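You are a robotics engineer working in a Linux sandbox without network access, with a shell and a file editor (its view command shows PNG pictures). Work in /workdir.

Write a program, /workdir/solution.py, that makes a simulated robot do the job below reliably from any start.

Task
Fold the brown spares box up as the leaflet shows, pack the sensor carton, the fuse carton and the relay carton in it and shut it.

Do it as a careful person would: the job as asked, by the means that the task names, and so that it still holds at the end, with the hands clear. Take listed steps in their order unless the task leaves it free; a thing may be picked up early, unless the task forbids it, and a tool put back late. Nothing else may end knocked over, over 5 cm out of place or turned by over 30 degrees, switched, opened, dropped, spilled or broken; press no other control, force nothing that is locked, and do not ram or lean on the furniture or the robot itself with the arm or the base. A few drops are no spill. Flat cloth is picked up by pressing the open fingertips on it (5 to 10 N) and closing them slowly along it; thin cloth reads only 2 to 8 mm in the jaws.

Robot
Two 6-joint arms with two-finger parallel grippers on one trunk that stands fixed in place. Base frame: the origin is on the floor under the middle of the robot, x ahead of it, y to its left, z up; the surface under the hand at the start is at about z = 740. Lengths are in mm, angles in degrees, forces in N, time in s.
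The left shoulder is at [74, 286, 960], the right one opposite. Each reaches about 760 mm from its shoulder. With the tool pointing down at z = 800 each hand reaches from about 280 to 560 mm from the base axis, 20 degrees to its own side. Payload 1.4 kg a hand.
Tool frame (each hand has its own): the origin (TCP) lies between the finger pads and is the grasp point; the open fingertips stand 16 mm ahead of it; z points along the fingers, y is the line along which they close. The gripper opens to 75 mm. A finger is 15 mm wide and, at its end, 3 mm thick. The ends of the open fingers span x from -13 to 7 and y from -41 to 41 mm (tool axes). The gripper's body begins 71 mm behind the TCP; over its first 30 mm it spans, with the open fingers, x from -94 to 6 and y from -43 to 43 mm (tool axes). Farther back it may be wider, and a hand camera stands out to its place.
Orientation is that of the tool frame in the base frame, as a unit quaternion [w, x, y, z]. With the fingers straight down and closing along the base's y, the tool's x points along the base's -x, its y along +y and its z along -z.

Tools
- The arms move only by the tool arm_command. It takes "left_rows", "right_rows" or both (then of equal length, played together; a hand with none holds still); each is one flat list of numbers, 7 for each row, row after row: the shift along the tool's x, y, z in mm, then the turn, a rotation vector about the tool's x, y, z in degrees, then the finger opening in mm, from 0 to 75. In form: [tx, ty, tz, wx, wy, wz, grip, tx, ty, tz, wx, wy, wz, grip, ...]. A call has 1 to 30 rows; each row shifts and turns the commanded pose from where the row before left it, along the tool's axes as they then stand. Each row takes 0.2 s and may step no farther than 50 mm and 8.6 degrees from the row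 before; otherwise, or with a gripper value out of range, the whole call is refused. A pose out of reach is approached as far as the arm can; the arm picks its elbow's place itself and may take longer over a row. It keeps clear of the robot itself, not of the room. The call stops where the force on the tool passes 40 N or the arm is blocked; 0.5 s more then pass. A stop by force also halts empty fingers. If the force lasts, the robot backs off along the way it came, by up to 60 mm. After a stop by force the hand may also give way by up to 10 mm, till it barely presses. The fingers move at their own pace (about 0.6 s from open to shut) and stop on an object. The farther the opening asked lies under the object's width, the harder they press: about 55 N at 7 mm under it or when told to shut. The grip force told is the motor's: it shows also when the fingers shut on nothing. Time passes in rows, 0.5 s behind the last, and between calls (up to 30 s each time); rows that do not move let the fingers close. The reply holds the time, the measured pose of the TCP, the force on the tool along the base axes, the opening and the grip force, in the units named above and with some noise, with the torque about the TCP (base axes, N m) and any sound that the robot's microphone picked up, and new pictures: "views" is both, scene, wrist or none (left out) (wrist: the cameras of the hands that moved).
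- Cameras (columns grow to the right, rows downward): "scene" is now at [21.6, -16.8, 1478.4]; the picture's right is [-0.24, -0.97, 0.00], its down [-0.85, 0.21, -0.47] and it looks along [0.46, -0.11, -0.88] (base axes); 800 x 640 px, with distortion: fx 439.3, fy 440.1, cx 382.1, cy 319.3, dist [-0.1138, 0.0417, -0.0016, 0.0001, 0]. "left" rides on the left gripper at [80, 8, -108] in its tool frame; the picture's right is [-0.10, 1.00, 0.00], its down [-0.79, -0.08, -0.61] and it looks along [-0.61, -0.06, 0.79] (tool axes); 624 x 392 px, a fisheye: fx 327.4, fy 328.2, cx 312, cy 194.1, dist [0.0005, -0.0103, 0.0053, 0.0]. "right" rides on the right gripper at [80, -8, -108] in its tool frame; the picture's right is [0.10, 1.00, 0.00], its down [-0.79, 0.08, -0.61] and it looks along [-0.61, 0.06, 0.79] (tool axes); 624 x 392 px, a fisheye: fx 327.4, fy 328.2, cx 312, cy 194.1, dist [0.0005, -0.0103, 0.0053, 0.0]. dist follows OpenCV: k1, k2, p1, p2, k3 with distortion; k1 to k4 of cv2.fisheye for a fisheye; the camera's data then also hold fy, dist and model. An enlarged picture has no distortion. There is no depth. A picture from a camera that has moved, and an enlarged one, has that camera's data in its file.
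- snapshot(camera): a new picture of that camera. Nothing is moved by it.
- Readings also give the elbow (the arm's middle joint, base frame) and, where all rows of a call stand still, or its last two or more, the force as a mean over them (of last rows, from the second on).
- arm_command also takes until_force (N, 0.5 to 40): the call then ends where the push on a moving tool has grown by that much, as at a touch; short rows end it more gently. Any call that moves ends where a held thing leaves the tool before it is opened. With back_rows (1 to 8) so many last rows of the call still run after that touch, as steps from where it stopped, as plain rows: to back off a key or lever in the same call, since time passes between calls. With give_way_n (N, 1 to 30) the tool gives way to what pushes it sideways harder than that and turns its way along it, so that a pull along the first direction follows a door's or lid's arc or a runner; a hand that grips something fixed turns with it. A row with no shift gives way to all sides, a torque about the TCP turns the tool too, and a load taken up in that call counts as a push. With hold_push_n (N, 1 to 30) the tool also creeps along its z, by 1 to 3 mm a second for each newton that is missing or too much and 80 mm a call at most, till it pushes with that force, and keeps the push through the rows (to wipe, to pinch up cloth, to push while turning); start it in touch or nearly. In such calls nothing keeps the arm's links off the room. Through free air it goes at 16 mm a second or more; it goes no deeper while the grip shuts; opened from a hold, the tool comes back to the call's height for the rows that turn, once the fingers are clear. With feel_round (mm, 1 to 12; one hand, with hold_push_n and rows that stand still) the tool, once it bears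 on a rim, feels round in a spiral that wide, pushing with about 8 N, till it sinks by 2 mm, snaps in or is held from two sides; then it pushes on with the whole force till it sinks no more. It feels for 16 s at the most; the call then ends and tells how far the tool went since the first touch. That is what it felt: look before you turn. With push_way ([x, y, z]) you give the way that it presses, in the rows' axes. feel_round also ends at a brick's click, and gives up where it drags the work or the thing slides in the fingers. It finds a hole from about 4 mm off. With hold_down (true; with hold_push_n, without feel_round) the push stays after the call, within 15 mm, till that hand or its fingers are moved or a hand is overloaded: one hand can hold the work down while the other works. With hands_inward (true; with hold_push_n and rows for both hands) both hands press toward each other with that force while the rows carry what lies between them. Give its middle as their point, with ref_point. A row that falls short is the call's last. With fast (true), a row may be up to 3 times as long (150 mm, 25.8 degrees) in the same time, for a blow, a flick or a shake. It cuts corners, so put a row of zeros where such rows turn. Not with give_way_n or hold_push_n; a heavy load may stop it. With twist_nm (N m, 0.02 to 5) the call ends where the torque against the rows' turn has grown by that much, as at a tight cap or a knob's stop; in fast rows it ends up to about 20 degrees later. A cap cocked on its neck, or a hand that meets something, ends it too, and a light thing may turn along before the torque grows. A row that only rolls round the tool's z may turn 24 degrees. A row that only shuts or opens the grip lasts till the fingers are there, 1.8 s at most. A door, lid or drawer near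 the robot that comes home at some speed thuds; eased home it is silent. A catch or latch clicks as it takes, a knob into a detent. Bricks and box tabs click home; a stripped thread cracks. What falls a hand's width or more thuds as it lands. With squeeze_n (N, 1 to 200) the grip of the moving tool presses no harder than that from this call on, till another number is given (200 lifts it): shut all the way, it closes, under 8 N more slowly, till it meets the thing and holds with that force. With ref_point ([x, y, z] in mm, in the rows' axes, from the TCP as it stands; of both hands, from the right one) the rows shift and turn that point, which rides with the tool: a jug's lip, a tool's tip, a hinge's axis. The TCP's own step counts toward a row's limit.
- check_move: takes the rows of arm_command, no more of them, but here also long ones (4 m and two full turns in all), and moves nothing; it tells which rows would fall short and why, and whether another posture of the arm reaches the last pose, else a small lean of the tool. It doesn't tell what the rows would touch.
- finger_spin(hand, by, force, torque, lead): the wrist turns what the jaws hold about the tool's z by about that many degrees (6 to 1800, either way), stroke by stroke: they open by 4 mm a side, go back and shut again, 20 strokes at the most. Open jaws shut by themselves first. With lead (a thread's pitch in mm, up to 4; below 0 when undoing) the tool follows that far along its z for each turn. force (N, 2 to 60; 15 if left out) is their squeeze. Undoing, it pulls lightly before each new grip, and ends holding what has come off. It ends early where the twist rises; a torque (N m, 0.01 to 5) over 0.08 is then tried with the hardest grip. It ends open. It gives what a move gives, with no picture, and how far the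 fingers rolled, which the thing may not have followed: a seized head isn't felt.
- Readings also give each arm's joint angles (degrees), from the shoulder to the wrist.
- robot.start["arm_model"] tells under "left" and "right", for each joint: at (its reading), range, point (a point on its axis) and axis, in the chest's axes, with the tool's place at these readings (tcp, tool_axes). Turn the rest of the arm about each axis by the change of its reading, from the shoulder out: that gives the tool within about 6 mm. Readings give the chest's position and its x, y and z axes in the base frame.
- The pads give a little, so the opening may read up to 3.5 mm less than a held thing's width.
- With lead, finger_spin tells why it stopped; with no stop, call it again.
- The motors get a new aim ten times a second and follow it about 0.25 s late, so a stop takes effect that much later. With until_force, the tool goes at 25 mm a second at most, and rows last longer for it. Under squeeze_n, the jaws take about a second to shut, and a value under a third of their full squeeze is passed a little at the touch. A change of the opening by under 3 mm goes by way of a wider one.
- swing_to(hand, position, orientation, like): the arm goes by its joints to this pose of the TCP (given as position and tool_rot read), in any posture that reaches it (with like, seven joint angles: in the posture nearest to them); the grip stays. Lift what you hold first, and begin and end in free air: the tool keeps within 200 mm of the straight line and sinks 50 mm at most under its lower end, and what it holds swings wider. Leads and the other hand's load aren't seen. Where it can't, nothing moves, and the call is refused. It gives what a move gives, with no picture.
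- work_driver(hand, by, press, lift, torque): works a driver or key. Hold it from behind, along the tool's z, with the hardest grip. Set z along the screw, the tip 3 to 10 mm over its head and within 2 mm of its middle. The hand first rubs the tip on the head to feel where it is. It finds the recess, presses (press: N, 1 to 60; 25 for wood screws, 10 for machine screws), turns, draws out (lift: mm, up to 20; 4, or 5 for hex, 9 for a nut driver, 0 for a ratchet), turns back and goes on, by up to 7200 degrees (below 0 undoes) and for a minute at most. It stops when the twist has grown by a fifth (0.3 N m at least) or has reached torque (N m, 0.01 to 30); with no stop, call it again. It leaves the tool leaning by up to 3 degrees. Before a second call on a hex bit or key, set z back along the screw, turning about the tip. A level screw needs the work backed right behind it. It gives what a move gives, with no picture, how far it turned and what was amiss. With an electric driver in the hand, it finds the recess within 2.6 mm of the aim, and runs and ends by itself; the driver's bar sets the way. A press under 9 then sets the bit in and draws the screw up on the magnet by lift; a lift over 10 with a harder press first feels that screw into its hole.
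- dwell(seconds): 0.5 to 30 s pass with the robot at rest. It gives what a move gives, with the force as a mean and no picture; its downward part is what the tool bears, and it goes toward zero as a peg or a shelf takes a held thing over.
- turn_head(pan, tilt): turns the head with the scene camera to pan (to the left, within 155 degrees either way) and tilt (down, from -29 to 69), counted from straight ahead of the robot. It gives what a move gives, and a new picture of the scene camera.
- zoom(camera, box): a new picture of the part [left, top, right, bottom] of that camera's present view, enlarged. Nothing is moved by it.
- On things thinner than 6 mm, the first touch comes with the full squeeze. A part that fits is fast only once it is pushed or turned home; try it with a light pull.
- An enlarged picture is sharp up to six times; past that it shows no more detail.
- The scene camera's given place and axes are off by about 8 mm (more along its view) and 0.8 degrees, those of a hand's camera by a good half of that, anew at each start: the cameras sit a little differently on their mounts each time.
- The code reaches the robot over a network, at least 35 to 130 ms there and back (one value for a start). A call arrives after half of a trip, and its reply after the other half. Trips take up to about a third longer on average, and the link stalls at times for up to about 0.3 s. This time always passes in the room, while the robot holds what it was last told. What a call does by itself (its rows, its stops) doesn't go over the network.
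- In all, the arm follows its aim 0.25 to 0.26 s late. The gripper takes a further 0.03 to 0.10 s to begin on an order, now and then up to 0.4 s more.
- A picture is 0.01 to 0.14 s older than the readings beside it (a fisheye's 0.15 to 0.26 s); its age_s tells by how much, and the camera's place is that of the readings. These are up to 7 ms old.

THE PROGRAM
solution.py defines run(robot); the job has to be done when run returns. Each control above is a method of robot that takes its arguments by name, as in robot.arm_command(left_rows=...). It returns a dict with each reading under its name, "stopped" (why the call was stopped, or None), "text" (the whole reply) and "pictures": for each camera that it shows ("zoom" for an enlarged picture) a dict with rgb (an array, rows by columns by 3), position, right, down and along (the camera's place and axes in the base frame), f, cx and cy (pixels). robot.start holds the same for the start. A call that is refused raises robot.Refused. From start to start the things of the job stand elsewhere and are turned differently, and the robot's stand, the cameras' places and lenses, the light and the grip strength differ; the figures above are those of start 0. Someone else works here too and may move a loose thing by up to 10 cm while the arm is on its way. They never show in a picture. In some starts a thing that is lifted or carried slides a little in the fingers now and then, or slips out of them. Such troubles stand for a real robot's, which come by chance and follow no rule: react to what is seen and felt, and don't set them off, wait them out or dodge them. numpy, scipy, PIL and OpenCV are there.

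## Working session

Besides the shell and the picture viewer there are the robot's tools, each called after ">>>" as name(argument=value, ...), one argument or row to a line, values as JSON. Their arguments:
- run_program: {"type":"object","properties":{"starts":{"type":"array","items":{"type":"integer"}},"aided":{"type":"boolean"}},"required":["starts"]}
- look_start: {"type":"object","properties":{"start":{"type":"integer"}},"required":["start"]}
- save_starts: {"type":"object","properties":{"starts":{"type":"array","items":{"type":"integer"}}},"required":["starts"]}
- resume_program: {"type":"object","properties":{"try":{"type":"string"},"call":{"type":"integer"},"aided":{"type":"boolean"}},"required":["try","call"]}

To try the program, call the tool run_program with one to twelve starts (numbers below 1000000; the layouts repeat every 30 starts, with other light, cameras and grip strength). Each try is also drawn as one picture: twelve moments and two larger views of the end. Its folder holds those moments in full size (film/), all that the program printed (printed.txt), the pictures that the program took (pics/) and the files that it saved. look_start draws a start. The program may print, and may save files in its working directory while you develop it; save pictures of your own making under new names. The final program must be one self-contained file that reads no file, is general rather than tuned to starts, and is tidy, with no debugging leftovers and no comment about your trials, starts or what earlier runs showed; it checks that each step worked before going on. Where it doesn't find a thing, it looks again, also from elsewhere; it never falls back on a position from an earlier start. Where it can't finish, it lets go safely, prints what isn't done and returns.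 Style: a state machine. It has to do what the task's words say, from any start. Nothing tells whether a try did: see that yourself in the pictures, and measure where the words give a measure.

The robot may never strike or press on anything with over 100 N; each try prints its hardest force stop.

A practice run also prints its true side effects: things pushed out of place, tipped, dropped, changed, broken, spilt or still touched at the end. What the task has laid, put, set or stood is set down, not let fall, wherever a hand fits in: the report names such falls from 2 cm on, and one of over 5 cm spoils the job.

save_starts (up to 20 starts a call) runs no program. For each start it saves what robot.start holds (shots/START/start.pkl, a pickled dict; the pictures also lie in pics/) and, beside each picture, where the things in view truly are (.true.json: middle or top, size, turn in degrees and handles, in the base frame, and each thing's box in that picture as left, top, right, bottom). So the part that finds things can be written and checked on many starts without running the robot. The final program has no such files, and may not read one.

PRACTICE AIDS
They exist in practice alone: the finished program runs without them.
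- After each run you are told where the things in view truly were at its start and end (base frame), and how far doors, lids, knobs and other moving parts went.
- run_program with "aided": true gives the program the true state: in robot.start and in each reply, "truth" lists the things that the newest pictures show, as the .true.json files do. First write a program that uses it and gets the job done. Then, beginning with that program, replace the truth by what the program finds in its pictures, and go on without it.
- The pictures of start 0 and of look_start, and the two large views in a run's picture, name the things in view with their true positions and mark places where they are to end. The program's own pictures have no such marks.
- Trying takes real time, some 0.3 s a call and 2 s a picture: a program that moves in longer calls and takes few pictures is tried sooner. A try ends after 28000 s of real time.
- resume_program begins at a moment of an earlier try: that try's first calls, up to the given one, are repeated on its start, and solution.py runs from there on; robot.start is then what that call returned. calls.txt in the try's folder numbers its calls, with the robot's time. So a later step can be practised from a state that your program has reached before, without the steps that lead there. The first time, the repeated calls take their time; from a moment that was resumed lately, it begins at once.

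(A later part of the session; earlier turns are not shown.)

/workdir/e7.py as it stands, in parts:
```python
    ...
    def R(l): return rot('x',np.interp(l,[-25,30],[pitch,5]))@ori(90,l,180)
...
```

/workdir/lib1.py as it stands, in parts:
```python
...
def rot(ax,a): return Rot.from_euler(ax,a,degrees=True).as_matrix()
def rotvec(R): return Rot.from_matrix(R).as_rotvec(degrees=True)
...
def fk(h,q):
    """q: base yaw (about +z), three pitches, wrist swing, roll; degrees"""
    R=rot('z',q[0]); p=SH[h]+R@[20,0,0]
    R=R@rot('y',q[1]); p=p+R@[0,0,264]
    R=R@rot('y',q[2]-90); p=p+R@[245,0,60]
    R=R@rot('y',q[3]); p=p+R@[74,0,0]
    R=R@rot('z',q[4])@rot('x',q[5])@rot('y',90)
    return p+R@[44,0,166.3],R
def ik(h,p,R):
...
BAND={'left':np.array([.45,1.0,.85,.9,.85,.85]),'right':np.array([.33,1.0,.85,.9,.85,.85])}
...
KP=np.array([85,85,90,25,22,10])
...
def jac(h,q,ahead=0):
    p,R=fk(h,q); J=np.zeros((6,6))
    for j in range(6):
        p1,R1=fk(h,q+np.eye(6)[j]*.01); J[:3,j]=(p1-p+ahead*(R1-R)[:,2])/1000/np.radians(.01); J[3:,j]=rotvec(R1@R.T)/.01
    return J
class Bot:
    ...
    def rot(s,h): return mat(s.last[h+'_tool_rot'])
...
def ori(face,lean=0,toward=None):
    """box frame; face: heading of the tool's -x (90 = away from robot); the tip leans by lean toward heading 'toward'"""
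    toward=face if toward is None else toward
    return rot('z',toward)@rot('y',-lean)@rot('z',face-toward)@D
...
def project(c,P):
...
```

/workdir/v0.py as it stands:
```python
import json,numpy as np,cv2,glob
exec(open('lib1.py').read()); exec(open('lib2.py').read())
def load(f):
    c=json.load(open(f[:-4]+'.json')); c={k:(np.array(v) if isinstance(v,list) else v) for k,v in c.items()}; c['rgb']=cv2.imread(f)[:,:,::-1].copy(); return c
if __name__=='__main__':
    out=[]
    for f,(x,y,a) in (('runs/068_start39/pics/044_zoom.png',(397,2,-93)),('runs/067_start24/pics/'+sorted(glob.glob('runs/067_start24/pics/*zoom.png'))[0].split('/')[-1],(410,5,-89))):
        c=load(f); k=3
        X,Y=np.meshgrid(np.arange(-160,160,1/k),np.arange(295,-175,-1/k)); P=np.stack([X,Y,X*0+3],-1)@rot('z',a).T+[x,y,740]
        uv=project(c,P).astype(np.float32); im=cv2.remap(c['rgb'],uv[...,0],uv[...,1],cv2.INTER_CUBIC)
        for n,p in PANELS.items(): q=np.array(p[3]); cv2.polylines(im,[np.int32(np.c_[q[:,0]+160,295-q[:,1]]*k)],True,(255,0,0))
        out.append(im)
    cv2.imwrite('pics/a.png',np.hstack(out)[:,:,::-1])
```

```bash
cd /workdir && sed -n '/^def wing(/,/^def wing_r/p' runs/062_start9/solution.py; cat > t.py <<'EOF'
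exec(open('lib1.py').read()); exec(open('lib2.py').read())
def off(tag,h,bx,by,P,R,F):
    B=rot('z',-90); R=B@R; t=B@np.array(P,float)+[bx,by,740]; p=t-16*R[:,2]; q=ik(h,p,R); e=np.degrees(jac(h,q,16)[:3].T@(B@F)/KP); p1,R1=fk(h,q+e+BAND[h]*np.array([0,1,1,-1,0,0])); print(tag,q,e,np.linalg.norm(p1-p).round(),np.linalg.norm(rotvec(R.T@R1)).round(1))
off('068 blocked 28','left',362,0,[10,180,0],rot('x',12)@ori(90,44,0),[0,0,-28])
off('068 22','left',362,0,[10,180,0],rot('x',12)@ori(90,44,0),[0,0,-22])
off('062 strad','right',362,0,[84,188,3],rot('x',16)@ori(90,-17,180),[0,0,-28])
off('flap','left',389,-36,[62,-23,3],rot('x',2)@ori(90,44,0),[3.6,0,-28])
off('crease1','right',400,0,[120,35,3],ori(90,30,180),[-5,0,-26])
off('creaseb','left',357,0,[-15,91,3],rot('x',8)@ori(0,36),[0,0,-24])
off('roll','left',411,0,[-35,12,3],ori(90,28,10),[0,0,-28])
EOF
python3 t.py; grep -A8 '^def wing' runs/053_start9/solution.py | cut -c1-250
```

```text
def wing(b,s):
    Y=188; H=rot('x',12)@ori(90,36,0); P=[-35,180,3]
    def R(l): return rot('x',np.interp(l,[-25,30],[24,5]))@ori(90,l,180)
    def path(*K):
        K=np.array(K,float); return [([x,Y,z],R(l),0,[fx,0,fz]) for p,q in zip(K,K[1:]) for x,z,l,fx,fz in np.linspace(p,q,int(np.abs((q-p)*[1,1,.5,3,2]).max()/3)+2)[1:]]
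    go(b,s,[([150,Y,70],R(52),0),([150,Y,20],R(52),0)]+[([x,Y,9],R(52),0) for x in span(150,112,8)]+[([111,Y,z],R(52),0) for z in (6,3,0)]+[([111,Y,0],R(52),0,[-2,0,-3])],[([-35,180,90],H,0),([-35,180,60],H,0)],tag=None)
    go(b,s,None,[([-35,180,z],H,0,[0,0,-f]) for z,f in ((45,0),(36,0),(28,0),(22,2),(16,5),(10,8),(6,11),(3,14),(3,18),(3,22),(3,28))],tag=None)
    go(b,s,path((111,0,52,-2,-3),(113,7,52,-5,5),(111,16,50,-8,6),(106,19,42,-10,4),(100,10,15,-11,0),(97,7,-5,-11,-1),(93,6,-22,-10,-4))+[STILL]*4,tag='120',views='wrist')
    def J(z,g,l=-17,F=(0,0)): return at([48,Y,z],R(l),g,(0,g/2,0),[F[0],0,F[1]])
    go(b,s,[([100,Y,10],R(-22),0,[-5,0,-2]),([115,Y,15],R(-20),0),([115,Y,55],R(-17),0),J(45,40),J(42,75),STILL,J(20,75),J(12,75),J(7,75),J(3,75),J(3,75,F=(0,-4)),J(3,75,F=(0,-24))],tag='strad',views='wrist')
    go(b,s,[J(3,g,F=(np.interp(g,[30,50,70],[-2,-6,-2]),-24)) for g in span(75,28,3.5)],tag='close',views='wrist')
    go(b,s,[J(3,28,l,(-1,-26)) for l in (-14,-11,-8,-5)],tag='flat',views='wrist')
    b.r.dwell(seconds=3)
    go(b,s,[J(3,28,-10,(0,-14)),J(3,40,-17,(0,-8)),J(3,60),J(5,75),J(50,75),([130,Y,90],R(20),0)],tag=None)
    go(b,s,None,[(P,H,0),([-35,180,15],H,0),([-35,180,30],H,0),([-35,180,90],H,0),([-130,150,100],H,0)],tag=None); look(b); need(b.ang.get(NM[s]+'LW',0)>75,'wing')
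def wing_r(b): wing(b,1)
068 blocked 28 [-20.2  69.8  59.5  22.3 -36.9 -25. ] [ 0.  10.2  5.2  4.1  8.   4.8] 170.0 19.9
068 22 [-20.2  69.8  59.5  22.3 -36.9 -25. ] [0.  8.  4.1 3.2 6.3 3.8] 137.0 15.8
062 strad [ 29.1  86.1  13.8  74.7 -22.6  30.4] [ 0.   9.5  4.2 -0.9  3.6  2. ] 132.0 13.7
flap [-38.2  52.   98.8  -2.7 -32.1 -46.8] [-0.7  8.5  4.1  4.6  7.   4.2] 137.0 17.9
crease1 [12.  49.7 92.3 31.1 29.3 13.8] [ 1.3  6.6  2.8 -1.5 -4.7 -2.2] 82.0 9.7
creaseb [-30.4  43.7 102.3   7.7 -26.7  55.9] [ 0.   7.4  4.2  4.9  2.8 -0.8] 124.0 18.1
roll [-24.6  47.5  95.6  20.1 -22.7 -28. ] [0.  7.9 4.  2.  6.2 3.3] 114.0 15.4
def wing(b,s):
    Y=188; H=rot('x',8)@ori(90,28,0); P=[-10,180,3]
    def R(l): return rot('x',5)@ori(90,l,180)
    def w(a,r,N,T):
        c,n=cs(a); return ([97+r*c+3*n,Y,max(0,1.5+r*n-3*c)],R(np.interp(a,[20,100],[52,33])),0,[-N*c-T*n,0,-N*n+T*c])
    go(b,s,[([145,Y,70],R(52),0),([145,Y,20],R(52),0),([140,Y,6],R(52),0),([128,Y,5],R(52),0),([116,Y,5],R(52),0)],[([-10,180,90],H,0),([-10,180,45],H,0)],tag='under',views='wrist')
    go(b,s,[([116,Y,5],R(52),0,[-f,0,f]) for f in (0,0,1,2,3,4,5,6,6,6)],[([-10,180,z],H,0,[-f/4,0,-f]) for z,f in ((36,0),(28,0),(22,2),(16,5),(10,8),(6,11),(3,14),(3,18),(3,22),(3,26))],tag='press',views='wrist')
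    go(b,s,[w(a,20,np.interp(a,[20,70],[9,0]),np.interp(a,[20,70],[8,11])) for a in span(10,70,4)],tag='70',views='wrist')
    go(b,s,[w(a,21,0,np.interp(a,[90,170],[12,19])) for a in span(70,170,7)],tag='170',views='wrist')
--
def wing_r(b): wing(b,1)
def wing_l(b): wing(b,-1)
def lidpt(bw,l,x,s,d): return (panel('L',{'BW':bw,'L':l})@[x,109.8+s,1.5-d,1])[:3]
def lift(b):
    H=ori(120,48,30); P=[-68,-68,41]; R=ori(90,50,180); a0=b.ang.get('BW',15)
    def w(a,x=None): return (lidpt(min(a,92),max(0,a-92),x or np.interp(a,[20,70],[82,72]),100,np.interp(a,[15,90],[22,8])),R,0)
    go(b,1,[(w(a0,120)[0]+[0,0,70],R,0),w(a0,120),w(a0,100)]+[w(a0,x) for x in span(100,82,5)],press(P,H,18,50),tag='under',views='wrist')
    go(b,1,[w(a) for a in span(a0,150,4)]+[STILL]*10,tag='up',views='both')
    go(b,1,[w(a) for a in span(150,70,8)]+[w(70,130)],tag=None); go(b,1,[STILL],[STILL],tag='rest',views='both')
def flap(b):
```

```bash
cd /workdir && cat > t.py <<'EOF'
from v0 import *
ims=[]
for s in range(30):
    c=load(f'shots/{s}/pics/000_scene.png'); k=3.6
    Y,X=np.meshgrid(np.arange(700,-700,-k),np.arange(1000,50,-k)); uv=project(c,np.stack([X,Y,X*0+742],-1)).astype(np.float32); im=cv2.remap(c['rgb'],uv[...,0],uv[...,1],cv2.INTER_LINEAR)
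    px=lambda x,y:(int((700-y)/k),int((1000-x)/k))
    cv2.rectangle(im,px(673,140),px(245,-140),(255,0,0),1)
    for y in(-360,360): cv2.circle(im,px(420,y),4,(255,0,255),1)
    cv2.putText(im,str(s),(5,20),0,.7,(255,255,0),2); ims.append(im)
cv2.imwrite('pics/a.png',np.vstack([np.hstack(ims[i:i+5]) for i in range(0,30,5)])[:,:,::-1])
EOF
python3 t.py
```

```text
(no output)
```

View /workdir/pics/a.png

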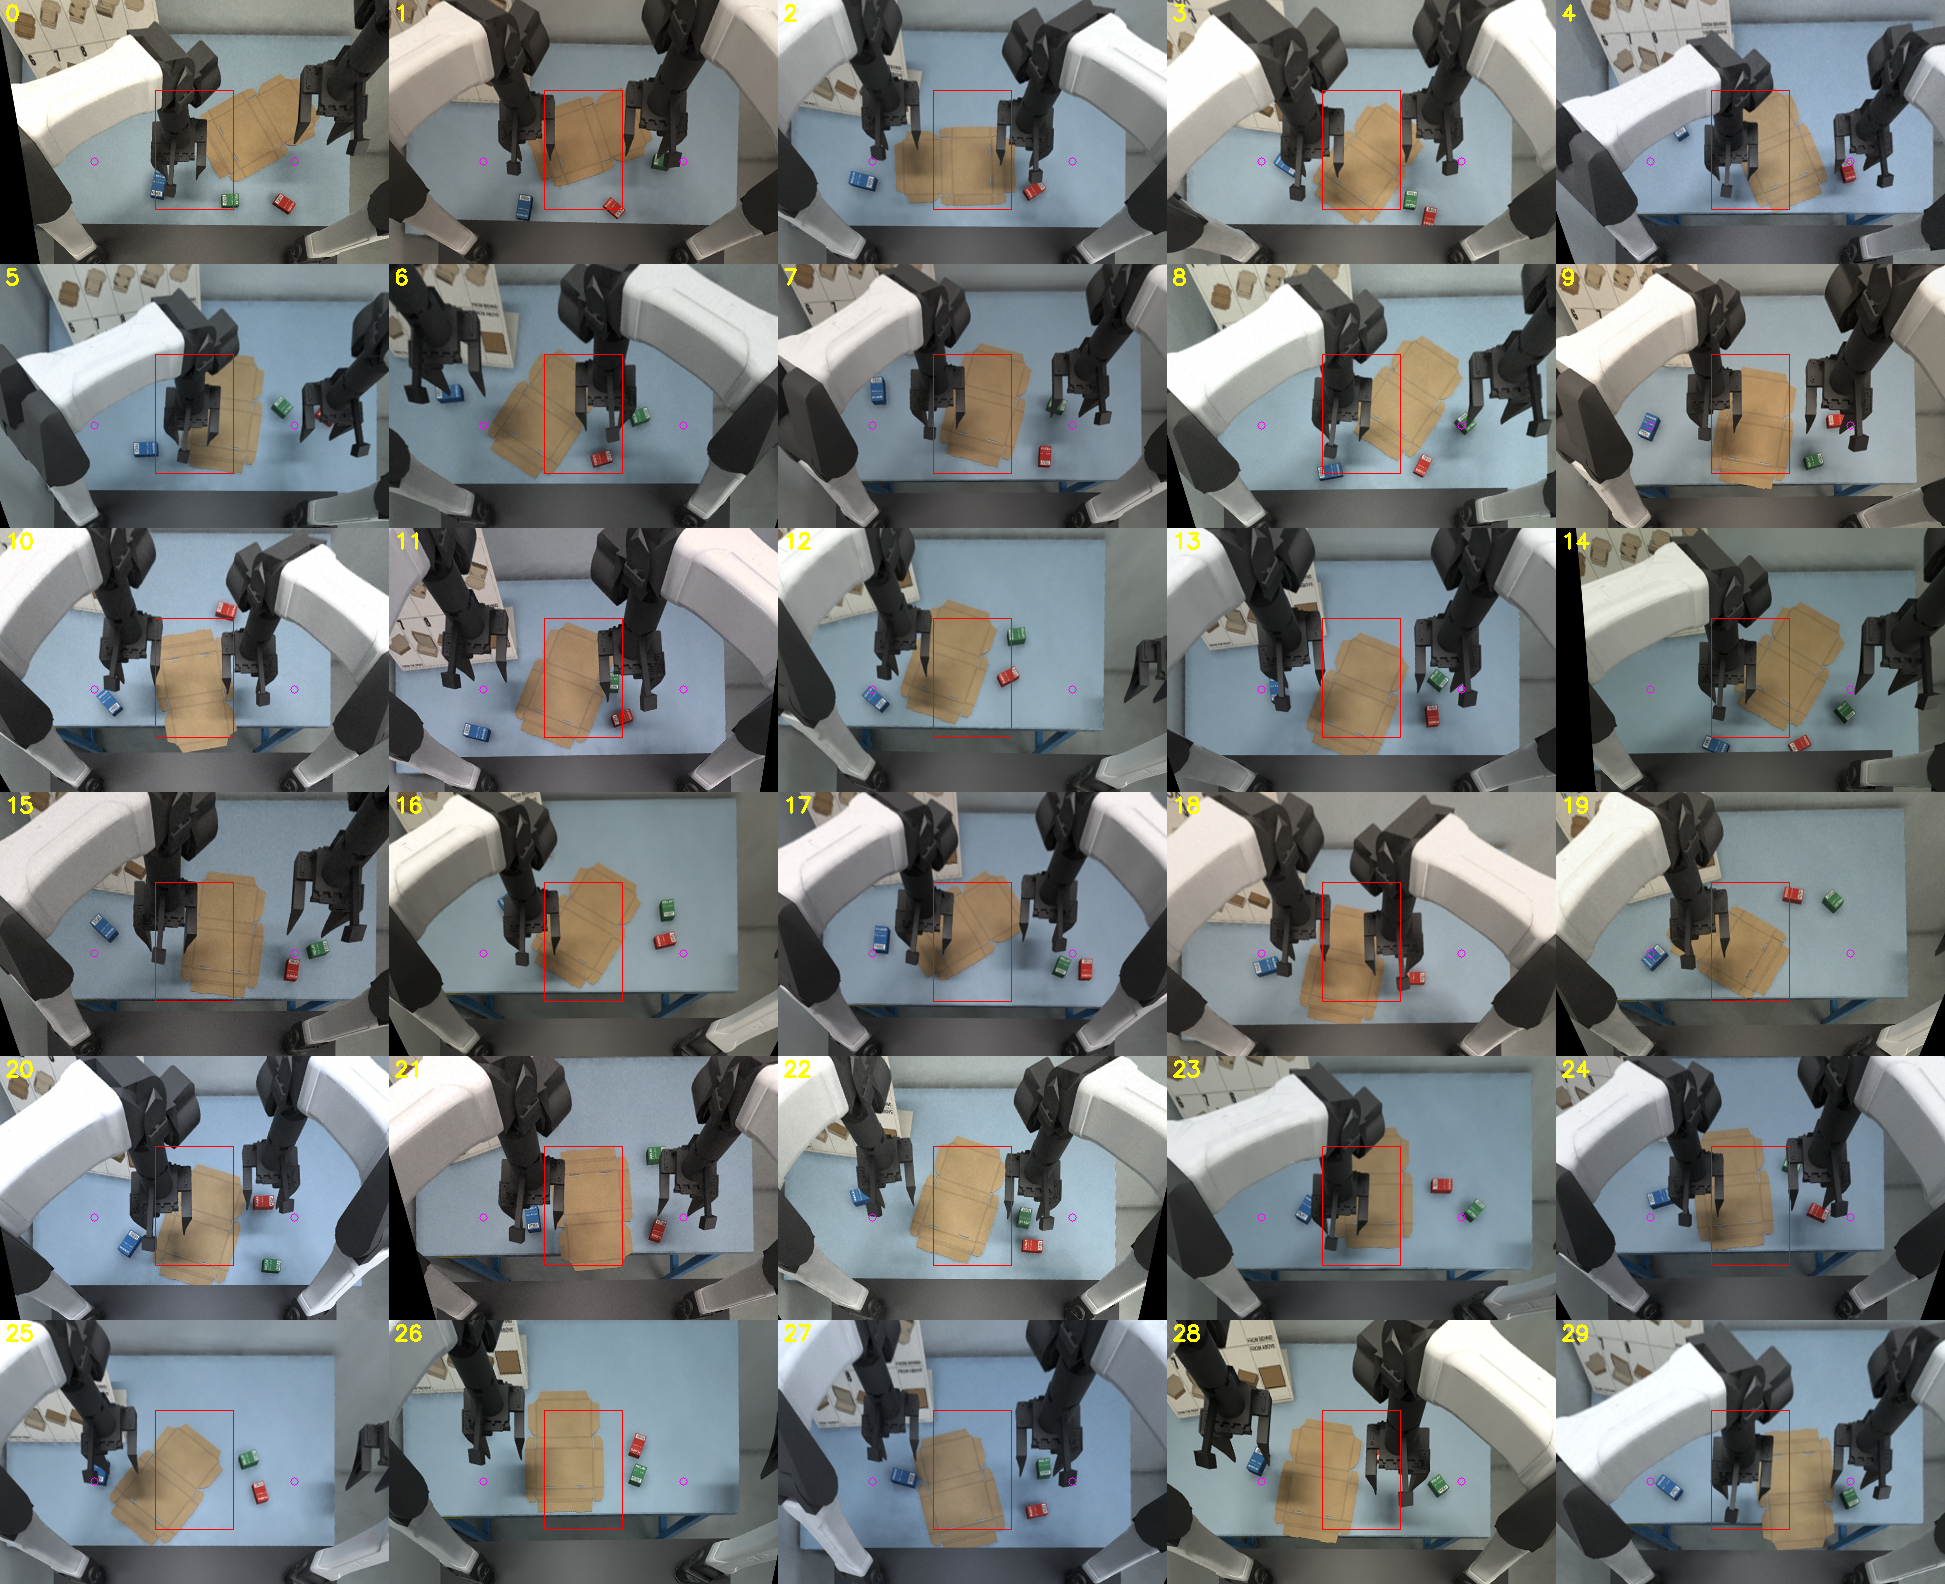

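```bash
cd /workdir && cat > v6.py <<'EOF'
from v1 import *
Dd=pickle.load(open('/tmp/Dd.pkl','rb'))
def pred(h,q,dq,t):
    p,R=fk(h,q); p1,R1=fk(h,q+dq); return np.r_[p1+16*R1[:,2]-p-16*R[:,2]+t,rotvec(R1@R.T)]
def fitv(h,V,use,mu,sig):
    A=[np.diag(1/sig)];b=[mu/sig];J=[np.c_[np.stack([pred(h,v[0],e*.1,0)/.1 for e in np.eye(6)],1),np.eye(6)[:,:3]] for v in V]
    for i in use:
        W=V[i][2]; W=np.linalg.cholesky(np.linalg.inv(np.linalg.inv(W.T@W)+np.diag([1,1,1,.3,.3,.3])**2)).T; A.append(W@J[i]); b.append(W@V[i][1])
    y=np.linalg.lstsq(np.vstack(A),np.concatenate(b),rcond=None)[0]; return y,[J[i]@y-V[i][1] for i in range(len(V))]
Y=[]
for st,h,V in Dd:
    y,e=fitv(h,V,(1,2,3,4,5,8 if h=='left' else 7),np.zeros(9),np.r_[[3]*6,[20]*3]); print(st,h,y); Y.append(y*([1]*9 if h=='right' else [-1,1,1,1,-1,-1,1,-1,1]))
mu=np.mean(Y,0); print(mu,np.std(Y,0))
for st,h,V in Dd:
    y,e=fitv(h,V,(3,4),mu*[0,1,1,1,0,0,1,0,1],np.array([1.2,1,1,2,2,2,15,15,8])); print(st,h,y); print('    ',*[x[:3].round() for x in e])
EOF
python3 v6.py
```

```text
9 left [ 0.5 -0.3 -0.5  3.8 -1.4 -0.6  9.7  2.9 -3.4]
9 right [ 0.8 -0.  -0.8  0.3 -0.5  1.9 -4.1 -8.4 -1.2]
24 left [-0.  -0.7  0.1  2.8  0.  -0.2  7.7  2.  -4.1]
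24 right [ 0.4  0.1 -0.1  2.5  1.7 -1.5 11.2 -8.7 -1.1]
26 left [-0.8 -0.9  0.4  1.4  2.2  0.2  4.   0.2 -2.6]
26 right [ 0.6 -0.6 -0.3  2.8 -1.6 -1.3  8.  -0.6 -5.8]
[ 0.4 -0.4 -0.2  2.3 -0.2 -0.1  6.1 -3.8 -3. ] [0.5 0.4 0.4 1.1 1.4 1.2 5.  3.5 1.7]
9 left [ 0.9 -0.3 -0.3  3.4 -1.4 -0.4  8.2  0.4 -2.8]
     [-8.  4.  4.] [-1.  0. -0.] [-0.  1.  0.] [-1.  0. -1.] [ 1. -0.  0.] [-0. -3. -2.] [-4.  2.  8.] [-9.  3.  1.] [0. 3. 1.]
9 right [ 0.  -0.7 -0.4  0.8 -0.3  1.1 -3.6 -3.1 -4.5]
     [-9. -3.  4.] [-1. -0.  0.] [ 2. -0. -1.] [-0.  0. -0.] [ 0. -0. -0.] [ 2.  2. -3.] [-5. -2.  7.] [ 1. -4. -2.] [-12.  -1.  -0.]
24 left [ 0.5 -0.4 -0.4  3.3 -0.   0.2  5.  -0.9 -3.4]
     [-9.  3.  4.] [-4.  1. -1.] [-0.  4.  4.] [-1.  0. -0.] [ 1. -0. -0.] [ 1. -2.  4.] [-4.  4.  5.] [-9.  2.  3.] [ 1.  2. -1.]
24 right [-0.2 -0.3 -0.1  2.8  1.7 -1.9  9.7 -5.2 -3.4]
     [-9. -4.  4.] [-5. -2.  1.] [-0. -1.  0.] [-0. -1.  0.] [ 0.  1. -0.] [-1.  3. -6.] [-0. -2.  6.] [-1. -3. -0.] [-9. -2.  1.]
26 left [ 0.  -0.5 -0.6  2.   2.1  0.9 -0.2 -5.1 -3.6]
     [-13.   3.   6.] [-3.  1. -0.] [0. 2. 1.] [-1.  0. -0.] [ 1. -0.  0.] [ 2. -7. -5.] [-7.  3.  7.] [-13.   2.   2.] [1. 1. 1.]
26 right [ 0.  -0.4 -0.3  2.7 -1.6 -1.6  5.7  2.3 -4.9]
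     [-7. -4.  4.] [-2. -1. -2.] [ 1. -1. -2.] [-1. -0.  1.] [ 1.  0. -1.] [1. 1. 3.] [-6. -4.  5.] [-1. -3. -1.] [-8. -4.  1.]
```

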